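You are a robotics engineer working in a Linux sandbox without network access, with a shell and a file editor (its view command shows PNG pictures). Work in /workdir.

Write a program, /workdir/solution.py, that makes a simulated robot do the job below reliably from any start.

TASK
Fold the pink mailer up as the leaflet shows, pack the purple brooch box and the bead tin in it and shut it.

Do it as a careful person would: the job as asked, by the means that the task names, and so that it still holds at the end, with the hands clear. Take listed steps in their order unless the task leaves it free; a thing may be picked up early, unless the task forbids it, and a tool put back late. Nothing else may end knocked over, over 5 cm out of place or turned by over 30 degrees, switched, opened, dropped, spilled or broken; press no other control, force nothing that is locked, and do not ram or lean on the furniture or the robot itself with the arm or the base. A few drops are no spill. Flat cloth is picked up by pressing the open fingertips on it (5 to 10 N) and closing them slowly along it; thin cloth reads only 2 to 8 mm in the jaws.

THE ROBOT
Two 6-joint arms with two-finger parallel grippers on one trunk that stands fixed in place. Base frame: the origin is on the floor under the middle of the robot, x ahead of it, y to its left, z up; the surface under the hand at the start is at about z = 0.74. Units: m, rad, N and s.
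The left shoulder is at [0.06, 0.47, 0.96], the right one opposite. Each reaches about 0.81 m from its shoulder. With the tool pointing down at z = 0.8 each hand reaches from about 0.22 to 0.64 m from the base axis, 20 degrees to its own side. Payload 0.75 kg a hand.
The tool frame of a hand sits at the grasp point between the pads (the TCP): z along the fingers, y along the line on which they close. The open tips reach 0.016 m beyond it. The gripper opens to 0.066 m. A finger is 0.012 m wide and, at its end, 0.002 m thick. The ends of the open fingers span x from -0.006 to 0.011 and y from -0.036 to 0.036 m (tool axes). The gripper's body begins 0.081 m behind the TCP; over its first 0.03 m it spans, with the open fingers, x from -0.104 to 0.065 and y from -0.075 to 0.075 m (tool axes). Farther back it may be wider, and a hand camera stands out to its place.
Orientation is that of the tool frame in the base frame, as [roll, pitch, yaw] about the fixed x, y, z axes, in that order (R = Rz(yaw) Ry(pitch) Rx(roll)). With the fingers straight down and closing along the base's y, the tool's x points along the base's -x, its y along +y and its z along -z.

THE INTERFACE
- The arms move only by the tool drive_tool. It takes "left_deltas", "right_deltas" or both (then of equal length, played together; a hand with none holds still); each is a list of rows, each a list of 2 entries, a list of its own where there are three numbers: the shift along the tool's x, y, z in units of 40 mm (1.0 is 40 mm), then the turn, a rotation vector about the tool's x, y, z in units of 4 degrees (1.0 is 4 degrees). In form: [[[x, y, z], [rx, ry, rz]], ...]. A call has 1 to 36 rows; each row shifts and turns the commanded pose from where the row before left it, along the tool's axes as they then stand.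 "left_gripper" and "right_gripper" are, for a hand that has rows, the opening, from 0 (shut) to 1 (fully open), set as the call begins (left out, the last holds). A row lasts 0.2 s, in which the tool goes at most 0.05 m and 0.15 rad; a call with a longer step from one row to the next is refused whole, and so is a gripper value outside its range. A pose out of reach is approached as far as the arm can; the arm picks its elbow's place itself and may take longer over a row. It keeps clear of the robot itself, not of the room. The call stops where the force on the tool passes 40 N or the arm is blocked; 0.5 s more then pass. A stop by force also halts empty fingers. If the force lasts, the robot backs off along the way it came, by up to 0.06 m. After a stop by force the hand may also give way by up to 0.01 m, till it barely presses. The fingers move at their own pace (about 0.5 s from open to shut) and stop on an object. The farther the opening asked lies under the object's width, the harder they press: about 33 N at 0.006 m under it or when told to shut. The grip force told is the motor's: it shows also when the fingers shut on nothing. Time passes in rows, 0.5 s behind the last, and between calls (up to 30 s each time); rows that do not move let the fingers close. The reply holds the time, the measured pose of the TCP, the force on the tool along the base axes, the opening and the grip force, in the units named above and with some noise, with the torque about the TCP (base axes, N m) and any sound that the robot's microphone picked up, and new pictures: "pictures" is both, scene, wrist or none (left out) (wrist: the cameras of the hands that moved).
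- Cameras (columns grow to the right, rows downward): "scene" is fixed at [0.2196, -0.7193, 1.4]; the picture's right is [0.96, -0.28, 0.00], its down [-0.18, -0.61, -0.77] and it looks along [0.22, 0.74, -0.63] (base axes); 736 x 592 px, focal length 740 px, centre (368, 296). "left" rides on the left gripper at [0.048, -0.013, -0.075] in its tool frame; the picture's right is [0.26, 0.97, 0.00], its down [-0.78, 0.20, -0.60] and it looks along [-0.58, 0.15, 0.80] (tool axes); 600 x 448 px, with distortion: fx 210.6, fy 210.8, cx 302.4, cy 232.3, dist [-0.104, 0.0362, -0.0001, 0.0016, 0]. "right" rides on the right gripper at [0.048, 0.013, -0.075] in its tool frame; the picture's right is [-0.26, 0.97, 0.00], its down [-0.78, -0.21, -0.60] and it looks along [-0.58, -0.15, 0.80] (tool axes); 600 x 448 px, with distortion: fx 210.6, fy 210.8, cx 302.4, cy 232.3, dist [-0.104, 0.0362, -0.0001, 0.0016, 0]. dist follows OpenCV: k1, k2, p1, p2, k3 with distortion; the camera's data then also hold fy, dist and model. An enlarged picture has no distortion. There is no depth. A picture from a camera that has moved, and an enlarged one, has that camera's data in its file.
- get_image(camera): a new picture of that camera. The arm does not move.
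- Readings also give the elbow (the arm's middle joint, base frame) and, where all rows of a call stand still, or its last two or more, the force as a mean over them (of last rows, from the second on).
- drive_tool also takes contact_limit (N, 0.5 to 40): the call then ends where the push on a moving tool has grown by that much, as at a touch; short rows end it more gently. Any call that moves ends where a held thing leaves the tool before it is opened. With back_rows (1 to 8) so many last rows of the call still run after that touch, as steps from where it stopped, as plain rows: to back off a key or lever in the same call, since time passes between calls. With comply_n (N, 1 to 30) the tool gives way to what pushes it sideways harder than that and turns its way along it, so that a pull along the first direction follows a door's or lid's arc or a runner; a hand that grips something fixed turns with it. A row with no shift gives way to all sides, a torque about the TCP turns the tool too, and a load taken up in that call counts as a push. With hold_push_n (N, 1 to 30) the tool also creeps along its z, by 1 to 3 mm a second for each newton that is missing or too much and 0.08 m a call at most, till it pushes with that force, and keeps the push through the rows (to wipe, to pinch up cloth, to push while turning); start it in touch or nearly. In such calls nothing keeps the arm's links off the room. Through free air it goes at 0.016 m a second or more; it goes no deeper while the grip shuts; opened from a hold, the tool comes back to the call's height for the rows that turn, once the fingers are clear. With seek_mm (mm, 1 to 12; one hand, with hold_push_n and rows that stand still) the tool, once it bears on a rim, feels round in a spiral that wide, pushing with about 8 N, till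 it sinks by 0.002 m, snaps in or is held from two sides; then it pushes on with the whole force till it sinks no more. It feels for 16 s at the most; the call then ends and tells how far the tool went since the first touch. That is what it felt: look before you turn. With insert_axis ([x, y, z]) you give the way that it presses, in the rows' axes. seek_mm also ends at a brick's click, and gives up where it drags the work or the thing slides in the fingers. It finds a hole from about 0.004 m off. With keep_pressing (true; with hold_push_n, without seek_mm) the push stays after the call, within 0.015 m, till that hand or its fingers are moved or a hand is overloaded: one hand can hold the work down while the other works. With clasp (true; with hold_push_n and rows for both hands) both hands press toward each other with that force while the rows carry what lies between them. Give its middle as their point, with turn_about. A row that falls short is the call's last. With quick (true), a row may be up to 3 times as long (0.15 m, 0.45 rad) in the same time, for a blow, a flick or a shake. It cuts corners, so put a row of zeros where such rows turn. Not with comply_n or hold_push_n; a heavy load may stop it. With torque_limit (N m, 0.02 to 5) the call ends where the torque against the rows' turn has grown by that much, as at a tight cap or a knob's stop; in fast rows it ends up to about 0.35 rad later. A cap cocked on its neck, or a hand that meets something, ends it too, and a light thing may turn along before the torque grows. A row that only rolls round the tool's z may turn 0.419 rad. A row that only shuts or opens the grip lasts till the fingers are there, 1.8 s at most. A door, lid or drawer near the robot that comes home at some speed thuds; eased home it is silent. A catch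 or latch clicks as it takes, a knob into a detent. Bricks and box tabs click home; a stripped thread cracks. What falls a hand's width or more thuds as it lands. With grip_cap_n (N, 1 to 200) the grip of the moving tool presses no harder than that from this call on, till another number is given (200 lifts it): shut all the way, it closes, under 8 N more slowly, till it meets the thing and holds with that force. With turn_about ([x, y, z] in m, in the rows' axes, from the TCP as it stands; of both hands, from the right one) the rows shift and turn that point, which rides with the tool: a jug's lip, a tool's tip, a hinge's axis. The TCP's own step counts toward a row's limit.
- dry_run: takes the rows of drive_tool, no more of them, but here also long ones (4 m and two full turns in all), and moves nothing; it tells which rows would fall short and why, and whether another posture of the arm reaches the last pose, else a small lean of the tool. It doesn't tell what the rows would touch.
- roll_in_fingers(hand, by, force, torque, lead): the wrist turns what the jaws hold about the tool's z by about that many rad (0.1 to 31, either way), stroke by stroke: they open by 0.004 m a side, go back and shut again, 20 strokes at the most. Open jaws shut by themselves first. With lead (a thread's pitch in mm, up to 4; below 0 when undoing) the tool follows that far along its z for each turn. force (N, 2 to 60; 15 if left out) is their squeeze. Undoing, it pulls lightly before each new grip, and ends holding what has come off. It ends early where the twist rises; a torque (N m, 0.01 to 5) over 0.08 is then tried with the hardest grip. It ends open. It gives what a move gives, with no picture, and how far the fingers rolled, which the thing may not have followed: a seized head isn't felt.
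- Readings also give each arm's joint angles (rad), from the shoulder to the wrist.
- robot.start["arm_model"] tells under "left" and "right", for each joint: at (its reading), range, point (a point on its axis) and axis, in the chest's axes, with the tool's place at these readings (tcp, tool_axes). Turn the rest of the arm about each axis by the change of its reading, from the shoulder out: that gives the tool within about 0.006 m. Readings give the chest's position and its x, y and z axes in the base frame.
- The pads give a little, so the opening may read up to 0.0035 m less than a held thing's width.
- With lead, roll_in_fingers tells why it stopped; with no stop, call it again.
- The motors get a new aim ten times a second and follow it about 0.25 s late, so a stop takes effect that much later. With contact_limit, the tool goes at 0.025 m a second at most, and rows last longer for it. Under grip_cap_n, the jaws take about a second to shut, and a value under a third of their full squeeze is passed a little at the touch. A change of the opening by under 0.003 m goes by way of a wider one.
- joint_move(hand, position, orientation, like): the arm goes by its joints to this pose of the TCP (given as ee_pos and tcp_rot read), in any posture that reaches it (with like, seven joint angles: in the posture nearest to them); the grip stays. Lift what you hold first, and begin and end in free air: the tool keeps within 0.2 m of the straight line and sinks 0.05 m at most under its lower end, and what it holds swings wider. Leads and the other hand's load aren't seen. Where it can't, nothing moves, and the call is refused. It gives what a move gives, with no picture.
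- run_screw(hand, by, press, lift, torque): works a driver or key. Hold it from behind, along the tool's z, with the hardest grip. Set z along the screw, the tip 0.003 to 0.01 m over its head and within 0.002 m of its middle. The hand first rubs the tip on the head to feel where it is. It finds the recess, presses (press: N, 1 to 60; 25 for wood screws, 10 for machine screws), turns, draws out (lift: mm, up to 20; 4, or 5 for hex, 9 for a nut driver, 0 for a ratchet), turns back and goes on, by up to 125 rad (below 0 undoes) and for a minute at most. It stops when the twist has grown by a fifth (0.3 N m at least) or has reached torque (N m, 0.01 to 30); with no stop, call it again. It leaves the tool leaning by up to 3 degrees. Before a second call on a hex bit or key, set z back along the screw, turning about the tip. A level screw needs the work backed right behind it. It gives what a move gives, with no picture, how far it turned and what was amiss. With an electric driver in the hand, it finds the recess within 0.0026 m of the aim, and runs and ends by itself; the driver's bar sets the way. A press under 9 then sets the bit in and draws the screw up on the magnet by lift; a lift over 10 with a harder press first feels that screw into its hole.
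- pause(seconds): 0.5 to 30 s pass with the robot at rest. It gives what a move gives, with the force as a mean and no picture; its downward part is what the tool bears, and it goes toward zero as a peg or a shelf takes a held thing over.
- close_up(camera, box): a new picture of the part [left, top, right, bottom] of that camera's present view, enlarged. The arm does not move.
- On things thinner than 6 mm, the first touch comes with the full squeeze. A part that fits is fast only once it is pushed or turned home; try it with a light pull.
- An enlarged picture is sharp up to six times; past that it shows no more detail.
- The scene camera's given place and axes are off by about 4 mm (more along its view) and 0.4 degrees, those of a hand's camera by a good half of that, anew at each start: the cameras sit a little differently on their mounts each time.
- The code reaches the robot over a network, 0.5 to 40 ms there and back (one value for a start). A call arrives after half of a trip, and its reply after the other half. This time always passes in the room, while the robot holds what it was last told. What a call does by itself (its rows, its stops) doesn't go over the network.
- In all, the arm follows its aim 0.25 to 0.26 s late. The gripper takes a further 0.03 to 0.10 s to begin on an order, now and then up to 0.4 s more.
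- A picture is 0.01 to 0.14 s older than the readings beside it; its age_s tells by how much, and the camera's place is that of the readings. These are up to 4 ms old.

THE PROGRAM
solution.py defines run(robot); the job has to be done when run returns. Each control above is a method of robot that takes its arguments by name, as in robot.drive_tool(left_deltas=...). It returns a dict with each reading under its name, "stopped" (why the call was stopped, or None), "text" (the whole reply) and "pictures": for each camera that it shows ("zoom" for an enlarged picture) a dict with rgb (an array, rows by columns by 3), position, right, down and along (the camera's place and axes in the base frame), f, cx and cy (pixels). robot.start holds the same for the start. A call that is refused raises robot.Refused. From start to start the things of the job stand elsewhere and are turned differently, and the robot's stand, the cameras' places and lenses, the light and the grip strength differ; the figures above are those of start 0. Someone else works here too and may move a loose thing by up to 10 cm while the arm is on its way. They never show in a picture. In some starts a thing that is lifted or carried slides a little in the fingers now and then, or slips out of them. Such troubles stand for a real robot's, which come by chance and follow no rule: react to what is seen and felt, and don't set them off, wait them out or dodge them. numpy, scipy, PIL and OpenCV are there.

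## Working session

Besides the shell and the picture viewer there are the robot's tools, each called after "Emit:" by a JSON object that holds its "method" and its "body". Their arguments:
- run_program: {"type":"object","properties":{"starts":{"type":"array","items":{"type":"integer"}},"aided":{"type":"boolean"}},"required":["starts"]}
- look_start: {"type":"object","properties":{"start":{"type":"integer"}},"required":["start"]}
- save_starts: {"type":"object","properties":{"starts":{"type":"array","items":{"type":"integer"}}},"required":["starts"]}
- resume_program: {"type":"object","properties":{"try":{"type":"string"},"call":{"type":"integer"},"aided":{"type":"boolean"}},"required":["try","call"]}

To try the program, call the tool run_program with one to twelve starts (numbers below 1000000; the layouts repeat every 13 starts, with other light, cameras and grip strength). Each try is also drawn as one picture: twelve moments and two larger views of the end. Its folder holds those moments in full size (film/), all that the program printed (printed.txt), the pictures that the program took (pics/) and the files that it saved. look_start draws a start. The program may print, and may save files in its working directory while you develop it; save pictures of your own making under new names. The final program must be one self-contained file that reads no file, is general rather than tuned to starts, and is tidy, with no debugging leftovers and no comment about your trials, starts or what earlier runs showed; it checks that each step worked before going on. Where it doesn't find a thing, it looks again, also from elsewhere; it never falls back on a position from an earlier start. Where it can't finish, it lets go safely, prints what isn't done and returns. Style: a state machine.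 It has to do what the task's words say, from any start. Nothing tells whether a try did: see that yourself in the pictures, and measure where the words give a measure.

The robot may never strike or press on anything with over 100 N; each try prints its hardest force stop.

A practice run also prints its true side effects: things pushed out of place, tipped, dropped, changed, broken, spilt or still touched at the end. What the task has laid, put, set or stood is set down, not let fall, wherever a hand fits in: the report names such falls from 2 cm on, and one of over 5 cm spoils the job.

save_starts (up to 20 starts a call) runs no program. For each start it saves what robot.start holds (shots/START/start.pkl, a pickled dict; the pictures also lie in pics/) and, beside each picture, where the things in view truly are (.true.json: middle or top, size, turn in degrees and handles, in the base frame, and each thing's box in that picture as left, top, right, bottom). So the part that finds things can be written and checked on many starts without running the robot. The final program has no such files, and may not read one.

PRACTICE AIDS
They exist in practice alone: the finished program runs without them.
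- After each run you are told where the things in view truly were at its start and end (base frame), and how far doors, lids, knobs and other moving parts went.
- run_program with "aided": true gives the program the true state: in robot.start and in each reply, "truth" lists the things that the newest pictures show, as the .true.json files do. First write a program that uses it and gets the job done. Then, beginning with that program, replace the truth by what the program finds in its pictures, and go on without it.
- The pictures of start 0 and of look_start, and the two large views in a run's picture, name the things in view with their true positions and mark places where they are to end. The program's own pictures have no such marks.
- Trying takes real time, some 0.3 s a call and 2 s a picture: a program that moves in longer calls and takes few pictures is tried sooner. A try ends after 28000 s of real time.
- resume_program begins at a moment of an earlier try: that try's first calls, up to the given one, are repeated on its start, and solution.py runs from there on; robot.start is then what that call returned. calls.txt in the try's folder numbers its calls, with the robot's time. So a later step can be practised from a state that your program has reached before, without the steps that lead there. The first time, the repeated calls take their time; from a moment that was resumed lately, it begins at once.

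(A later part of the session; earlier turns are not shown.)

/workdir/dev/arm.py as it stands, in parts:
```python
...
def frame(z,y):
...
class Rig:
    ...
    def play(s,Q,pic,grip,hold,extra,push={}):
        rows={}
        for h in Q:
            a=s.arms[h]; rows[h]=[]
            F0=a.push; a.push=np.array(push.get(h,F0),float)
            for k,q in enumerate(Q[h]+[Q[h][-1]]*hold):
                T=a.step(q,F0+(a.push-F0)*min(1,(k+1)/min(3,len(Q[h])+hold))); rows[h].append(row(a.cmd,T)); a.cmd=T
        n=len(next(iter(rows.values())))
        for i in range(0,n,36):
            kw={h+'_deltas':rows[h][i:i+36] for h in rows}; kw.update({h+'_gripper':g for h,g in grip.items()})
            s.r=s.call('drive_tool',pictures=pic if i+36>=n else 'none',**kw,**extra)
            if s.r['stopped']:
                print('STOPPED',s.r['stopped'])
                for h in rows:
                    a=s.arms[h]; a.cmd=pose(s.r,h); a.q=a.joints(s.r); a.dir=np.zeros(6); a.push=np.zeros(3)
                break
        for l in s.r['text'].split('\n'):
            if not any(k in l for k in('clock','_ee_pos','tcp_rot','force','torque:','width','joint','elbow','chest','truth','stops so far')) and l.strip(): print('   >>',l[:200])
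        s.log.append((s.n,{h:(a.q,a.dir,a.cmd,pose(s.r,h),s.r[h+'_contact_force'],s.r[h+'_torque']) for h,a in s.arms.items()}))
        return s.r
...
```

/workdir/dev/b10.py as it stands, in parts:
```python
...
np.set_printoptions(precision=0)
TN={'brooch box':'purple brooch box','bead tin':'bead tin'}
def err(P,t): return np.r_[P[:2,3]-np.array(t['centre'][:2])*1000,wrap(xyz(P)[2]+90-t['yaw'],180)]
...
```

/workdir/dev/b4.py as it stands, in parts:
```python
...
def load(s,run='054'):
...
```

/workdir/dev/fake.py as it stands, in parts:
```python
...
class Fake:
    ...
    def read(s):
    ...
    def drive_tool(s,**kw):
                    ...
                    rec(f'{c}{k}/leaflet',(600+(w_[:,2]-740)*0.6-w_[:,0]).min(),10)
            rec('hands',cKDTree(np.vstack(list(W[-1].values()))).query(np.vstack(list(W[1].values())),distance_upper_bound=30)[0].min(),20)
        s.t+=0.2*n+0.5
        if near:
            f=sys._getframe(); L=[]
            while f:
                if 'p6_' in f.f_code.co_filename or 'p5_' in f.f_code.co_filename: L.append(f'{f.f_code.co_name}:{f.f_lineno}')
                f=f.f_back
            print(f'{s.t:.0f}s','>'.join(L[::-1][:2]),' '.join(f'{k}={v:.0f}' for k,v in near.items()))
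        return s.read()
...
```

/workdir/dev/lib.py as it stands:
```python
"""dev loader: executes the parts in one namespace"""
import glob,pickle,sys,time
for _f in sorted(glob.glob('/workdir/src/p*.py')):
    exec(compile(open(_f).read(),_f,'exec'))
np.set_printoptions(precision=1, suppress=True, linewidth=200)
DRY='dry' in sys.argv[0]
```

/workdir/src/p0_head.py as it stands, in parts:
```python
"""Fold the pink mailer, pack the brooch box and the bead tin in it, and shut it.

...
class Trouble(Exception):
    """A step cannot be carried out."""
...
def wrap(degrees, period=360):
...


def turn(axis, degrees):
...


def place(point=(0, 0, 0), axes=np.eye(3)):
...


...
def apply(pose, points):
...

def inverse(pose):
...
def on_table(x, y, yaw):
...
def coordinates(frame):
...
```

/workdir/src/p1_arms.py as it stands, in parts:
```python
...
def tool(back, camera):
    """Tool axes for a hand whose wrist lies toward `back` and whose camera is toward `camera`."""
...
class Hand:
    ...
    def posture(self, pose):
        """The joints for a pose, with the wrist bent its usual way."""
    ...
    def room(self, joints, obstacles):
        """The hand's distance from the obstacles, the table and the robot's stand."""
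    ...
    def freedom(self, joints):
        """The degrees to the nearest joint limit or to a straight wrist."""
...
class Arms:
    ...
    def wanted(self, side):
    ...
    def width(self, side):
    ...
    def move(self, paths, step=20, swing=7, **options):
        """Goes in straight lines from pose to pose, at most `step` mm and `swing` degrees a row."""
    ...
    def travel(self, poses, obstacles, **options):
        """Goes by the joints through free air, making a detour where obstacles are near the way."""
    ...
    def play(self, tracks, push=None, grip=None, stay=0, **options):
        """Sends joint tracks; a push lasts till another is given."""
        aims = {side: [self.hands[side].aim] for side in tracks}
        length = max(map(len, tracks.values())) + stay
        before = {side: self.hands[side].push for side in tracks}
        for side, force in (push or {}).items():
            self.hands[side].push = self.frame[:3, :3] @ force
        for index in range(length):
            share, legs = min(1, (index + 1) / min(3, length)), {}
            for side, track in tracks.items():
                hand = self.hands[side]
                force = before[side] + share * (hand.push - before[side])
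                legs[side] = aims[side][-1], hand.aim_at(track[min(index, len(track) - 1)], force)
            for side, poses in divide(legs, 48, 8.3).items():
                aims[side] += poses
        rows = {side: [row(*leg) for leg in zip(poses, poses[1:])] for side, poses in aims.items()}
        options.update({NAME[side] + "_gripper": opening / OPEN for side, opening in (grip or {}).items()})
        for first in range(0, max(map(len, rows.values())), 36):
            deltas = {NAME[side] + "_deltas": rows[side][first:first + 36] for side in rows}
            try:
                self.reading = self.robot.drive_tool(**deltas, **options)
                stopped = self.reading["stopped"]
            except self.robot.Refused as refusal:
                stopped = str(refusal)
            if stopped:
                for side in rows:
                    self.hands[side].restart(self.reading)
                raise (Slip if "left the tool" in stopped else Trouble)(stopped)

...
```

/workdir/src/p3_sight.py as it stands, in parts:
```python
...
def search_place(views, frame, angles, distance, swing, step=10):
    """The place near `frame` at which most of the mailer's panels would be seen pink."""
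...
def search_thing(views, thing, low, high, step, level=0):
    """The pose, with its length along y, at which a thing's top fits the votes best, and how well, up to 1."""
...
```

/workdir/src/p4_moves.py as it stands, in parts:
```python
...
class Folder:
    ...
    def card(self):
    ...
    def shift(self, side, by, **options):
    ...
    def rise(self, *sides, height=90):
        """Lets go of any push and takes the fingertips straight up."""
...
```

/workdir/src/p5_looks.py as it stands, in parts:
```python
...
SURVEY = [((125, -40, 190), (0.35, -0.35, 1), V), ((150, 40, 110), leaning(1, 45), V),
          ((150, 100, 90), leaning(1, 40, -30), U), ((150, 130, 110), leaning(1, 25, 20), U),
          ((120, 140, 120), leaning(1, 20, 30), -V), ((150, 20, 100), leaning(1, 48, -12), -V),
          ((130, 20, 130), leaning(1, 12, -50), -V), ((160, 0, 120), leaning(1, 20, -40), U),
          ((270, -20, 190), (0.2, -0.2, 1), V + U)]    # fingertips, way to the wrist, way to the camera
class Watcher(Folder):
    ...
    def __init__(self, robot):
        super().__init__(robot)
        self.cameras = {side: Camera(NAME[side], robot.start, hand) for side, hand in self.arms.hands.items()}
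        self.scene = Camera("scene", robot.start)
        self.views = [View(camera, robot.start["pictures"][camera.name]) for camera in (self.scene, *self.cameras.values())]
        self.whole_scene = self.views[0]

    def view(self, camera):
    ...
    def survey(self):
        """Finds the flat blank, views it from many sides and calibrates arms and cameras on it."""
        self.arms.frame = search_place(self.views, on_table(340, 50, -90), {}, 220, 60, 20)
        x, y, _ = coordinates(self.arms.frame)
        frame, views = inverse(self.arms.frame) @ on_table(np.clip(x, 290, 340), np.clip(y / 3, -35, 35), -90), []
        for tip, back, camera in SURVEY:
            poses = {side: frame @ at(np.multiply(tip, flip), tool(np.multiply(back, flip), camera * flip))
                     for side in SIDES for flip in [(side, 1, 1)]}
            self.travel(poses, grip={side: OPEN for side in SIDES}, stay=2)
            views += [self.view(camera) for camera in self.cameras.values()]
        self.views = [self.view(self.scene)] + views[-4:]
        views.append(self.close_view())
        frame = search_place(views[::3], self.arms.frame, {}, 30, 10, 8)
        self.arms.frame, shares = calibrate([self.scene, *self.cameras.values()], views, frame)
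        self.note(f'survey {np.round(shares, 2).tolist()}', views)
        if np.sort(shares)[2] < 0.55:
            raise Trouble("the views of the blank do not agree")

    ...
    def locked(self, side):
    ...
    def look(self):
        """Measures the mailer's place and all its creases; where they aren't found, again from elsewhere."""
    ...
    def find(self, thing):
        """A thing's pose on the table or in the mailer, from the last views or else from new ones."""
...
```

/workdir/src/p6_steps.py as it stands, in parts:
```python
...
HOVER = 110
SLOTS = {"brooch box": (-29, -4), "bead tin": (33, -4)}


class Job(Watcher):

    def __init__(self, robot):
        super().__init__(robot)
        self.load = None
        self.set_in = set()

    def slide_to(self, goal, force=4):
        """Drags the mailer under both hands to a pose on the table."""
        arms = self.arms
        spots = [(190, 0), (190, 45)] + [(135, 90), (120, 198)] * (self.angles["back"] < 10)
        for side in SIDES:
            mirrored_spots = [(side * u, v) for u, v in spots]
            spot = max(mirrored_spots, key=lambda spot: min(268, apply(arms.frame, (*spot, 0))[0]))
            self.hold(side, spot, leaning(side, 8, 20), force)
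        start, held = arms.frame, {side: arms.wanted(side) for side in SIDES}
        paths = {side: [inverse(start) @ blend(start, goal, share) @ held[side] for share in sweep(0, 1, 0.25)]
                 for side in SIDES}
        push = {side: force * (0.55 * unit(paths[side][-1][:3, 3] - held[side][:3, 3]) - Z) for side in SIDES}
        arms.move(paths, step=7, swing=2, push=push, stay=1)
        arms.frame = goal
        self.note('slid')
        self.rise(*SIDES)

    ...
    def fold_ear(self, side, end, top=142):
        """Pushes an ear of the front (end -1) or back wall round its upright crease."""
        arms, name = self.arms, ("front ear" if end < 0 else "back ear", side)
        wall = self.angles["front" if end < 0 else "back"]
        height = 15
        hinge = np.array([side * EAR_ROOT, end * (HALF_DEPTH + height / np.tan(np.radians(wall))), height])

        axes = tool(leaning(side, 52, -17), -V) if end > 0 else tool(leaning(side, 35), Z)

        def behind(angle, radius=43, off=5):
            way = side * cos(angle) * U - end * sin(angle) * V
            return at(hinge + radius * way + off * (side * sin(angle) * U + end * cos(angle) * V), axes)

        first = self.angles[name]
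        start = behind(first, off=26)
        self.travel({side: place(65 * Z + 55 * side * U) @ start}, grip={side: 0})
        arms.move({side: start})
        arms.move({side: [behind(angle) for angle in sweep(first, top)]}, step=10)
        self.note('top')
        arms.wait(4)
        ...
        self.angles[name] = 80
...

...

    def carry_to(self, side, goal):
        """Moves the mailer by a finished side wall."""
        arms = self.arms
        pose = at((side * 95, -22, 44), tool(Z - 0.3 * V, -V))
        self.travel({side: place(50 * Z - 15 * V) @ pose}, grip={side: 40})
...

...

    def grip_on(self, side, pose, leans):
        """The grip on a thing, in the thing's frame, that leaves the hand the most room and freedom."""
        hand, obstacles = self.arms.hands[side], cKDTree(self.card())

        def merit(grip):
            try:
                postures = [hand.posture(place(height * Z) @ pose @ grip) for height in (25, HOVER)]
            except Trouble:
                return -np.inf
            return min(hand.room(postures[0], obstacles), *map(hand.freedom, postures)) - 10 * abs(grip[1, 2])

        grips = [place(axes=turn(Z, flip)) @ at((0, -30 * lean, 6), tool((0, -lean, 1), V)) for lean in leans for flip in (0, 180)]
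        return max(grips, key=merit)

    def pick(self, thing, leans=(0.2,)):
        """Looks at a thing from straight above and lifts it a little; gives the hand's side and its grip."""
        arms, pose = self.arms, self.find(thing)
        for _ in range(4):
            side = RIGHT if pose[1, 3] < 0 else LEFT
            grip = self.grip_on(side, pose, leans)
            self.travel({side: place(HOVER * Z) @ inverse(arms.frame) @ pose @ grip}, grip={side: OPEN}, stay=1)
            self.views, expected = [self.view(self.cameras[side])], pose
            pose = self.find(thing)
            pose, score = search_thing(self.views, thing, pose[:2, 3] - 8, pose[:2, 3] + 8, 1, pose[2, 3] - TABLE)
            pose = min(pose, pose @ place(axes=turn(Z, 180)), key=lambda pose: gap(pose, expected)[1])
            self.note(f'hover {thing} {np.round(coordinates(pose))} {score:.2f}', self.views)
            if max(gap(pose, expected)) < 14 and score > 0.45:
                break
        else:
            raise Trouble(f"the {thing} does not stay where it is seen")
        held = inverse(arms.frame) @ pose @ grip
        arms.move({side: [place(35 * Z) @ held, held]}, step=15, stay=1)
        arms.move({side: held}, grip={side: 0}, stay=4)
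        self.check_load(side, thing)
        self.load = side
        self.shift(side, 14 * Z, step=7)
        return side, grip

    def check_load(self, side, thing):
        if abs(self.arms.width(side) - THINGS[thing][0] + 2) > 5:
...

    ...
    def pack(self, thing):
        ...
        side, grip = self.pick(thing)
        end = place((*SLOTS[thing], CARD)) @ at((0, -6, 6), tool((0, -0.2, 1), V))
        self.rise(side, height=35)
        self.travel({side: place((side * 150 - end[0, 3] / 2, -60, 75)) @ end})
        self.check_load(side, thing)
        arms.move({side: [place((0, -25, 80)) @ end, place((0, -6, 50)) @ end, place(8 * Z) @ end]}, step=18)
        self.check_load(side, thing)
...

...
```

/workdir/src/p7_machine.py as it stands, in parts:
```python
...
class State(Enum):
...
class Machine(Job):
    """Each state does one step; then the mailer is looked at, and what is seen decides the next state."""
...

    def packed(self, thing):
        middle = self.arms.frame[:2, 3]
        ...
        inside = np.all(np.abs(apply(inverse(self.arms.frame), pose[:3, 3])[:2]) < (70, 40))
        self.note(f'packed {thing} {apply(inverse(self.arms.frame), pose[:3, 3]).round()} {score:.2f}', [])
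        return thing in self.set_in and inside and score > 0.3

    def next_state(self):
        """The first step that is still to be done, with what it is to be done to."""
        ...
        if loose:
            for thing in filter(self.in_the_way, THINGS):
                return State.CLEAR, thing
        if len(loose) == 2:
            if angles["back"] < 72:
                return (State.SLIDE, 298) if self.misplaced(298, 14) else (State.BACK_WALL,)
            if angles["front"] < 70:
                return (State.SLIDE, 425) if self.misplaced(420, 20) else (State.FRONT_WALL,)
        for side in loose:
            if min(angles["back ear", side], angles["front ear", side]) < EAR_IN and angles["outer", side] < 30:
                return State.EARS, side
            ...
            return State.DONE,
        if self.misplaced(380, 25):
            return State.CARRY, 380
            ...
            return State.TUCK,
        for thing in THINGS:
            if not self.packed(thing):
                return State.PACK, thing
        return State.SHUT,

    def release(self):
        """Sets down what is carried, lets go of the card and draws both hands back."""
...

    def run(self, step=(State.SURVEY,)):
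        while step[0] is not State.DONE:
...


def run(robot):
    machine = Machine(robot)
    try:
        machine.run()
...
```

```bash
cd /workdir; rm -rf .git .gitignore; ls runs/054_start1/pics | tail -8; cat runs/054_start1/pics/016*.json | head -c 600; echo; df -h /workdir | tail -1; du -sh runs; python3 - <<'E'
p='/workdir/src/p6_steps.py'; s=open(p).read()
a=s.index("    def grip_on("); b=s.index("    def check_load(")
s=s[:a]+'''    def grip_on(self, side, pose, leans):
        """The way round to take a thing, and the grip in its frame, that leave the hand most room and freedom."""
        hand, obstacles = self.arms.hands[side], cKDTree(self.card())

        def merit(choice):
            try:
                postures = [hand.posture(place(height * Z) @ choice[0] @ choice[1]) for height in (25, HOVER)]
            except Trouble:
                return -np.inf
            return min(hand.room(postures[0], obstacles), *map(hand.freedom, postures)) - 20 * abs(choice[1][1, 2] - 0.2)

        return max(((pose @ place(axes=turn(Z, flip)), gripping(lean)) for lean in leans for flip in (0, 180)), key=merit)

    def pick(self, thing, leans=(0.2,)):
        """Looks at a thing from straight above and lifts it a little; gives the hand's side and its grip."""
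        arms, pose = self.arms, self.find(thing)
        for _ in range(4):
            side = RIGHT if pose[1, 3] < 0 else LEFT
            expected, grip = self.grip_on(side, pose, leans)
            self.travel({side: place(HOVER * Z) @ inverse(arms.frame) @ expected @ grip}, grip={side: OPEN}, stay=1)
            above = self.views = [self.view(self.cameras[side])]
            middle = self.find(thing)[:2, 3]
            pose, score = search_thing(self.views, thing, middle - 8, middle + 8, 1)
            pose = min(pose, pose @ place(axes=turn(Z, 180)), key=lambda pose: gap(pose, expected)[1])
            self.note(f'hover {thing} {score:.2f}', pose)
            if self.views is above and max(gap(pose, expected)) < 14:
                break
        else:
            raise Trouble(f"the {thing} does not stay where it is seen")
        held = inverse(arms.frame) @ pose @ grip
        arms.move({side: [place(35 * Z) @ held, held]}, step=15, stay=1)
        arms.move({side: held}, grip={side: 0}, stay=4)
        self.check_load(side, thing)
        self.load = side
        self.shift(side, 14 * Z, step=7)
        return side, grip

'''+s[b:]
s=s.replace("""@ at((0, -6, 6), tool((0, -0.2, 1), V))
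        self.rise(side, height=35)
        self.travel({side: place((side * 150 - end[0, 3] / 2, -60, 75)) @ end})""","""@ grip
        self.rise(side, height=45)
        self.travel({side: place((side * 150 - end[0, 3], -70, 90)) @ end})""").replace("place((0, -25, 80)) @ end","place((0, -25, 85)) @ end")
s=s.replace("\n\nclass Job(Watcher):",'''

def gripping(lean):
    """A grip across a thing whose length lies along y, the wrist leaning toward its near end."""
    return at((0, -30 * lean, 6), tool((0, -lean, 1), V))


class Job(Watcher):''')
open(p,'w').write(s)

p='/workdir/src/p5_looks.py'; s=open(p).read()
s=s.replace("""        self.arms.frame = search_place(self.views, on_table(340""","""        for side, hand in self.arms.hands.items():
            hand.offsets, hand.shift, self.cameras[side].error = np.zeros(6), np.zeros(3), np.zeros(6)
        self.arms.frame = search_place(self.views, on_table(340""").replace("tolist()}', views)","tolist()}', False)")
open(p,'w').write(s)

p='/workdir/src/p7_machine.py'; s=open(p).read()
s=s.replace('''    CLEAR =''','''    LOOK = "see how the mailer stands"
    CLEAR =''')
a=s.index("    def __init__"); b=s.index("    def packed(")
s=s[:a]+'''    def __init__(self, robot):
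        super().__init__(robot)
        self.tries = Counter()
        self.seen = set()

    def misplaced(self, x, *leeway):
        return np.any(np.abs(np.subtract(coordinates(self.arms.frame), (x, 0, -90))) > leeway)

    def in_the_way(self, thing):
        if thing not in self.seen:
            self.find(thing)
            self.seen.add(thing)
        pose, score = search_thing(self.views, thing, (190, -520), (600, 640), 3)
        x, y, _ = coordinates(pose)
        return score > 0.42 and (abs(y) < 335 or x < 290 or cKDTree(self.card()).query(pose[:3, 3])[0] < 70)

'''+s[b:]
s=s.replace("score:.2f}', [])","score:.2f}', False)")
s=s.replace("""            for thing in filter(self.in_the_way, THINGS):
                return State.CLEAR, thing
""","""            for thing in THINGS:
                if self.in_the_way(thing):
                    return State.CLEAR, thing
""")
s=s.replace("self.misplaced(298, 14)","self.misplaced(298, 14, 25, 6)").replace("self.misplaced(420, 20)","self.misplaced(420, 20, 25, 6)").replace("self.misplaced(380, 25)","self.misplaced(380, 25, 30, 9)")
s=s.replace("""        for side in loose:
            if min(""","""        if loose and self.misplaced(420, 45, 50, 16):
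            if len(loose) == 1:
                return State.CARRY, 420
            if max(angles["outer", side] for side in SIDES) < 15:
                return State.SLIDE, 425
        for side in loose:
            if min(""")
a=s.index("    def run(self"); b=s.index("\n\ndef run(robot)")
s=s[:a]+'''    def act(self, state, *what):
        """Carries out one state and gives the next."""
        if state is State.LOOK:
            self.look()
            return self.next_state()
        {State.SURVEY: self.survey, State.CLEAR: self.park, State.SLIDE: self.slide_to,
         State.BACK_WALL: self.raise_back, State.FRONT_WALL: self.crease_front, State.EARS: self.fold_ears,
         State.SIDE_WALL: self.fold_side, State.CARRY: self.carry_to, State.WINGS: self.bend_wings,
         State.WING: self.crease_wing, State.TUCK: self.bend_tuck, State.PACK: self.pack,
         State.SHUT: self.shut_lid}[state](*what)
        return State.LOOK,

    def run(self, step=(State.SURVEY,)):
        while step[0] is not State.DONE:
            self.entered(step)
            state = step[0]
            self.tries[step] += 1
            if self.tries[step] > self.TRIES:
                raise Trouble(f"I could not {state.value}")
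            try:
                step = self.act(*step)
                self.tries[State.LOOK,] = 0
            except Trouble as trouble:
                print(f"Trying to {state.value}: {trouble}.")
                self.release()
                step = step if state is State.SURVEY else (State.LOOK,)
'''+s[b:]
open(p,'w').write(s)
p='/workdir/src/p6_steps.py'; s=open(p).read()
s=s.replace('''    def slide_to(self, goal, force=4):
        """Drags the mailer under both hands to a pose on the table."""
        arms = self.arms
''','''    def slide_to(self, x, force=4):
        """Drags the mailer under both hands till it lies square, so far ahead of the robot."""
        arms, goal = self.arms, on_table(x, 0, -90)
''').replace('''    def carry_to(self, side, goal):
        """Moves the mailer by a finished side wall."""
        arms = self.arms
''','''    def carry_to(self, x):
        """Moves the mailer by a finished side wall till it stands square, so far ahead of the robot."""
        arms, goal, side = self.arms, on_table(x, 0, -90), RIGHT if self.locked(RIGHT) else LEFT
''')
open(p,'w').write(s)
E
cp dev/dev.py dev/dev_old.py; cat > dev/dev.py <<'E'
from lib import *
import os,traceback
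def short(n): return ''.join(w[0] for w in n.split()[2:])
KEY={'bw':'back','fw':'front','l':'lid','tf':'tuck'}
for s,c in((-1,'l'),(1,'r')):
    for k,n in(('lw','wing'),('be','back ear'),('fe','front ear'),('ow','outer'),('wt','top'),('iw','inner')): KEY[c+k]=(n,s)
RK={v:k for k,v in KEY.items()}
def out(o):
    with open('out.txt','a') as g: g.write(o.replace('. ',' ').replace('.]',']').replace('   ',' ').replace('  ',' ').replace('[ ','[')+'\n')
import builtins
_print=builtins.print
def _both(*a,**k): _print(*a,**k); out('!! '+' '.join(map(str,a))[:200])
class Count:
    def __init__(s,robot,n): s.r=robot; s.n=n; s.start=robot.start; s.Refused=getattr(robot,'Refused',Exception); s.T={}; s.clock=robot.start.get('clock',0); s.shots=[]
    def __getattr__(s,k):
        def f(**kw):
            s.n+=1; r=getattr(s.r,k)(**kw)
            if 'clock' in r:
                s.clock=r['clock']; s.T={}; s.shots=[]
                with open('log.txt','a') as g: g.write(f"{s.n} {r['clock']:.0f}s "+' | '.join(f"{h[0]} p{(np.array(r[h+'_ee_pos'])*1000-(0,0,740)).round().astype(int)} F{np.array(r[h+'_contact_force']).round().astype(int)} q{np.degrees(np.array(r[h+'_joint angles'])[JOINTS]).round().astype(int)} w{r[h+'_width']*1000:.1f}" for h in('left','right')).replace('  ',' ').replace('  ',' ')+'\n')
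            if r.get('pictures'):
                s.T.update({t['name']:t for t in r.get('truth',[])})
                for c,p in r['pictures'].items(): s.shots.append((kw.get('camera',c),{**p,'rgb':cv2.imencode('.webp',p['rgb'],[cv2.IMWRITE_WEBP_QUALITY,101])[1]}))
            if r.get('stopped'): out(f'[{s.n}] STOPPED '+r['stopped'][:90])
            for l in r['text'].split('\n'):
                if k in('drive_tool','pause') and not any(w in l for w in('stopped in','clock','_ee_pos','tcp_rot','force','torque:','width','joint','elbow','chest','truth','stops so far')) and l.strip(): out(f'   [{s.n}]>> '+l[:160])
            return r
        return f
def true_angles(T,frame):
    A={short(n):t['now'] for n,t in T.items() if 'now' in t}
    v=frame[:3,1]; ax={short(k):np.array(t['axis']) for k,t in T.items() if 'axis' in t}
    def via(keys,sg):
        for k in keys:
            if k in ax:
                a=ax[k]*(-1 if k[0]=='r' else 1)*sg
                return np.degrees(np.arctan2(a[2],a@v*sg))
    for k,keys,sg in(('bw',('lbe','rbe'),1),('fw',('lfe','rfe'),-1)):
        if k not in A and via(keys,sg) is not None: A[k]=via(keys,sg)
    if 'l' not in A and 'bw' in A and via(('llw','rlw'),1) is not None: A['l']=wrap(via(('llw','rlw'),1)-A['bw'])
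    return A
def tpose(t): return on_table(t['centre'][0]*1000,t['centre'][1]*1000,t['yaw'])
class Dev(Machine):
    cams=('scene','left'); D=np.eye(4); stop=None; notes=True
    def head(s,tag): return f'[{s.arms.robot.n} {s.arms.robot.clock:.0f}s] {tag}'
    def note(s,tag,what=None):
        rb=s.arms.robot; o=s.head(tag)
        if what is None and s.notes:
            ims=[]
            for c in s.cams:
                im=rb.get_image(camera=c)['pictures'][c]['rgb'][...,::-1].copy(); cv2.putText(im,f'{rb.n} {tag}',(5,22),0,0.7,(0,255,255),2); ims.append(cv2.resize(im,(600,448)))
            cv2.imwrite(f's{rb.n:03d}.jpg',np.hstack(ims))
            m=rb.T.get('pink mailer')
            if m: o+=f" dM{np.round(coordinates(inverse(s.arms.frame)@s.D@tpose(m)))}"+(f" tilt{m['tilt']}" if m.get('tilt') else '')
            o+=''.join(f' {k}={v:.0f}' for k,v in sorted(true_angles(rb.T,s.arms.frame).items()) if abs(v-s.base.get(KEY[k],0))>3)
        if what is None:
            for side in SIDES:
                p=s.tip(side); w=apply(s.arms.wanted(side),TIP)
                if p[2]<150 or np.linalg.norm(p-w)>3: o+=f' |{NAME[side][0]} {p.round(0)} e{(p-w).round(1)} w{s.arms.width(side):.0f}'
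        elif tag.startswith('survey'):
            m=rb.T.get('pink mailer')
            if m: s.D=s.arms.frame@inverse(tpose(m)); o=s.head('survey')+f" minshare {min(eval(tag[7:]))} D{np.subtract(coordinates(s.arms.frame),coordinates(tpose(m)))}"
            o+=' '.join(f' {np.degrees(h.offsets)}{h.shift}' for h in s.arms.hands.values())
        elif tag.startswith('hover'):
            t=rb.T.get('purple brooch box' if 'brooch' in tag else 'bead tin'); o+=f' {np.round(coordinates(what))}'
            if t: x,y,a=np.subtract(coordinates(inverse(s.D)@what),coordinates(tpose(t))); o+=f' err{np.array([x,y,wrap(a+90,180)])}'
            pickle.dump(dict(shots=rb.shots,T=rb.T,cams=(s.scene,*s.cameras.values()),D=s.D),open(f'hover{rb.n:03d}.pkl','wb'))
        out('  '+o)
    def fitted(s,frame,angles,shares):
        rb=s.arms.robot; A=true_angles(rb.T,frame); m=rb.T.get('pink mailer')
        pickle.dump(dict(shots=rb.shots,T=rb.T,A=A,cams=(s.scene,*s.cameras.values()),D=s.D,frame=s.arms.frame,angles=s.angles,fit=(frame,angles)),open(f'look{rb.n:03d}.pkl','wb'))
        o=s.head('look')+f' {np.round(coordinates(frame))} q'+'/'.join(f'{100*q:.0f}' for q in shares)
        if m: o+=f" err{np.array(coordinates(inverse(frame)@s.D@tpose(m)))}"+(f" tilt{m['tilt']}" if m.get('tilt') else '')
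        for n,v in angles.items():
            k=RK[n]; wrong=k in A and abs(A[k]-v)>5
            if wrong or abs(v-s.base.get(n,0))>4: o+=f' {k}={v:.0f}'+(f'({A[k]:.0f}!)' if wrong else '')
        s.base=dict(angles); out('  '+o)
    def entered(s,step):
        a=s.arms; rb=a.robot
        if step[0] is State.LOOK and s.left is not None:
            s.left-=1
        if step[0] is not State.LOOK:
            keep=a.reading,s.views; s.n=rb.n; a.robot=a.reading=None; w=s.whole_scene; w.votes=w.shade=w.rosiness=None; s.views=[]
            pickle.dump(({k:v for k,v in s.__dict__.items() if k not in('stop','left')},step),open(f'st{s.n:03d}.pkl','wb')); a.robot=rb; a.reading,s.views=keep
            out(s.head(' '.join([step[0].name,*map(str,step[1:])])))
            if s.stop and s.stop(step) or s.left is not None and s.left<=0: raise KeyboardInterrupt
def go(robot,path=None,stop=None,steps=None,cls=Dev,first=None):
    builtins.print=_both
    if path:
        j=cls.__new__(cls); j.__dict__,step=pickle.load(open(path,'rb')); j.arms.robot=Count(robot,j.n); j.arms.reading=robot.start; step=first or step
    else: j=cls(Count(robot,0)); step=(State.SURVEY,); j.base={}
    j.stop=stop; j.left=steps
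    try: j.run(step); out(j.head('DONE'))
    except KeyboardInterrupt: out('halted')
    except Trouble as t: print('GIVE UP',t); j.release()
    except Exception: out(traceback.format_exc()); raise
E
cat > dev/c10.py <<'E'
from lib import *
import json
class R: pass
st=pickle.load(open('/workdir/shots/11/start.pkl','rb')); r=R(); r.start=st; m=Machine(r); H=m.arms.hands
for x in(290,340):
  for y in(-35,35):
    o=[]
    for tip,back,camera in SURVEY:
        f=[]
        for side in SIDES:
            flip=(side,1,1)
            try: f.append(H[side].freedom(H[side].posture(on_table(x,y,-90)@at(np.multiply(tip,flip),tool(np.multiply(back,flip),camera*flip)))))
            except Trouble: f.append(-1)
        o.append(round(min(f)))
    print(x,y,o)
o=[]
for ow,h in(125,220),(200,250),(150,290),(280,250),(380,250):
  f=[]
  for x in(290,440):
    for y in(-50,50):
      for yaw in(-98,-82):
        try: f.append(round(H[1].freedom(H[1].posture(on_table(x,y,yaw)@at((ow,-75,h),tool((0.35,-0.45,1),V))))))
        except Trouble: f.append(-1)
  print(ow,h,f)
for s in range(13):
    T={t['name']:t for t in json.load(open(f'/workdir/shots/{s}/pics/000_scene.true.json'))['things']}; t=T['pink mailer']; m.arms.frame=on_table(t['centre'][0]*1000,t['centre'][1]*1000,t['yaw']); o=f'{s}'
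    for n,side in(('purple brooch box',-1),('bead tin',1)):
        t=T[n]; P=on_table(t['centre'][0]*1000,t['centre'][1]*1000,t['yaw']-90)
        for leans in((0.2,),(0.2,0.4,0,-0.2)):
            p,g=m.grip_on(side,P,leans); q=H[side].posture(p@g); x,y,z=apply(p@g,HULL).T
            o+=f' | {g[1,2]:.1f} f{H[side].freedom(q):.0f} st{min(99,np.hypot(np.maximum(x-178,0),np.maximum(z-833,0)).min()):.0f}'
    print(o)
E
cd dev; python3 c10.py
```

```text
022_right.json
022_right.png
022_scene.json
022_scene.png
023_zoom.json
023_zoom.png
024_zoom.json
024_zoom.png

/dev/vda        252G  2.6G   79G   4% /
1.2G	runs
290 -35 [37, 22, 11, 38, 31, 27, 45, 29, 41]
290 35 [37, 22, 11, 38, 31, 27, 45, 29, 41]
340 -35 [36, 17, 16, 30, 21, 30, 47, 31, 48]
340 35 [36, 17, 16, 30, 21, 30, 47, 31, 48]
125 220 [50, 40, 54, 42, 41, 28, 47, 41]
200 250 [43, 41, 57, 46, 45, 12, 48, 32]
150 290 [57, 53, 61, 54, 53, 25, 58, 40]
280 250 [33, 11, 45, 44, 37, -1, 45, 15]
380 250 [17, 25, 33, 9, 0, 20, 41, -1]
0 | 0.2 f32 st62 | 0.2 f32 st62 | 0.2 f39 st95 | 0.2 f39 st95
1 | 0.2 f29 st99 | 0.2 f29 st99 | 0.2 f41 st99 | 0.2 f41 st99
2 | 0.2 f28 st99 | 0.2 f28 st99 | 0.2 f25 st99 | 0.2 f25 st99
3 | 0.2 f36 st23 | 0.2 f36 st23 | 0.2 f43 st39 | 0.2 f43 st39
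4 | 0.2 f26 st99 | 0.2 f26 st99 | 0.2 f33 st99 | 0.2 f33 st99
5 | 0.2 f29 st44 | 0.2 f29 st44 | 0.2 f33 st99 | 0.2 f33 st99
6 | 0.2 f35 st99 | 0.2 f35 st99 | 0.2 f27 st99 | 0.2 f27 st99
7 | 0.2 f44 st99 | 0.2 f44 st99 | 0.2 f23 st99 | 0.2 f23 st99
8 | 0.2 f40 st98 | 0.2 f40 st98 | 0.2 f37 st99 | 0.2 f37 st99
9 | 0.2 f34 st99 | 0.2 f34 st99 | 0.2 f28 st99 | 0.2 f28 st99
10 | 0.2 f33 st99 | 0.2 f33 st99 | 0.2 f30 st99 | 0.2 f30 st99
11 | 0.2 f41 st99 | 0.2 f41 st99 | 0.2 f31 st99 | 0.2 f31 st99
12 | 0.2 f41 st99 | 0.2 f41 st99 | 0.2 f36 st99 | 0.2 f36 st99cat: 'runs/054_start1/pics/016*.json': No such file or directory
```

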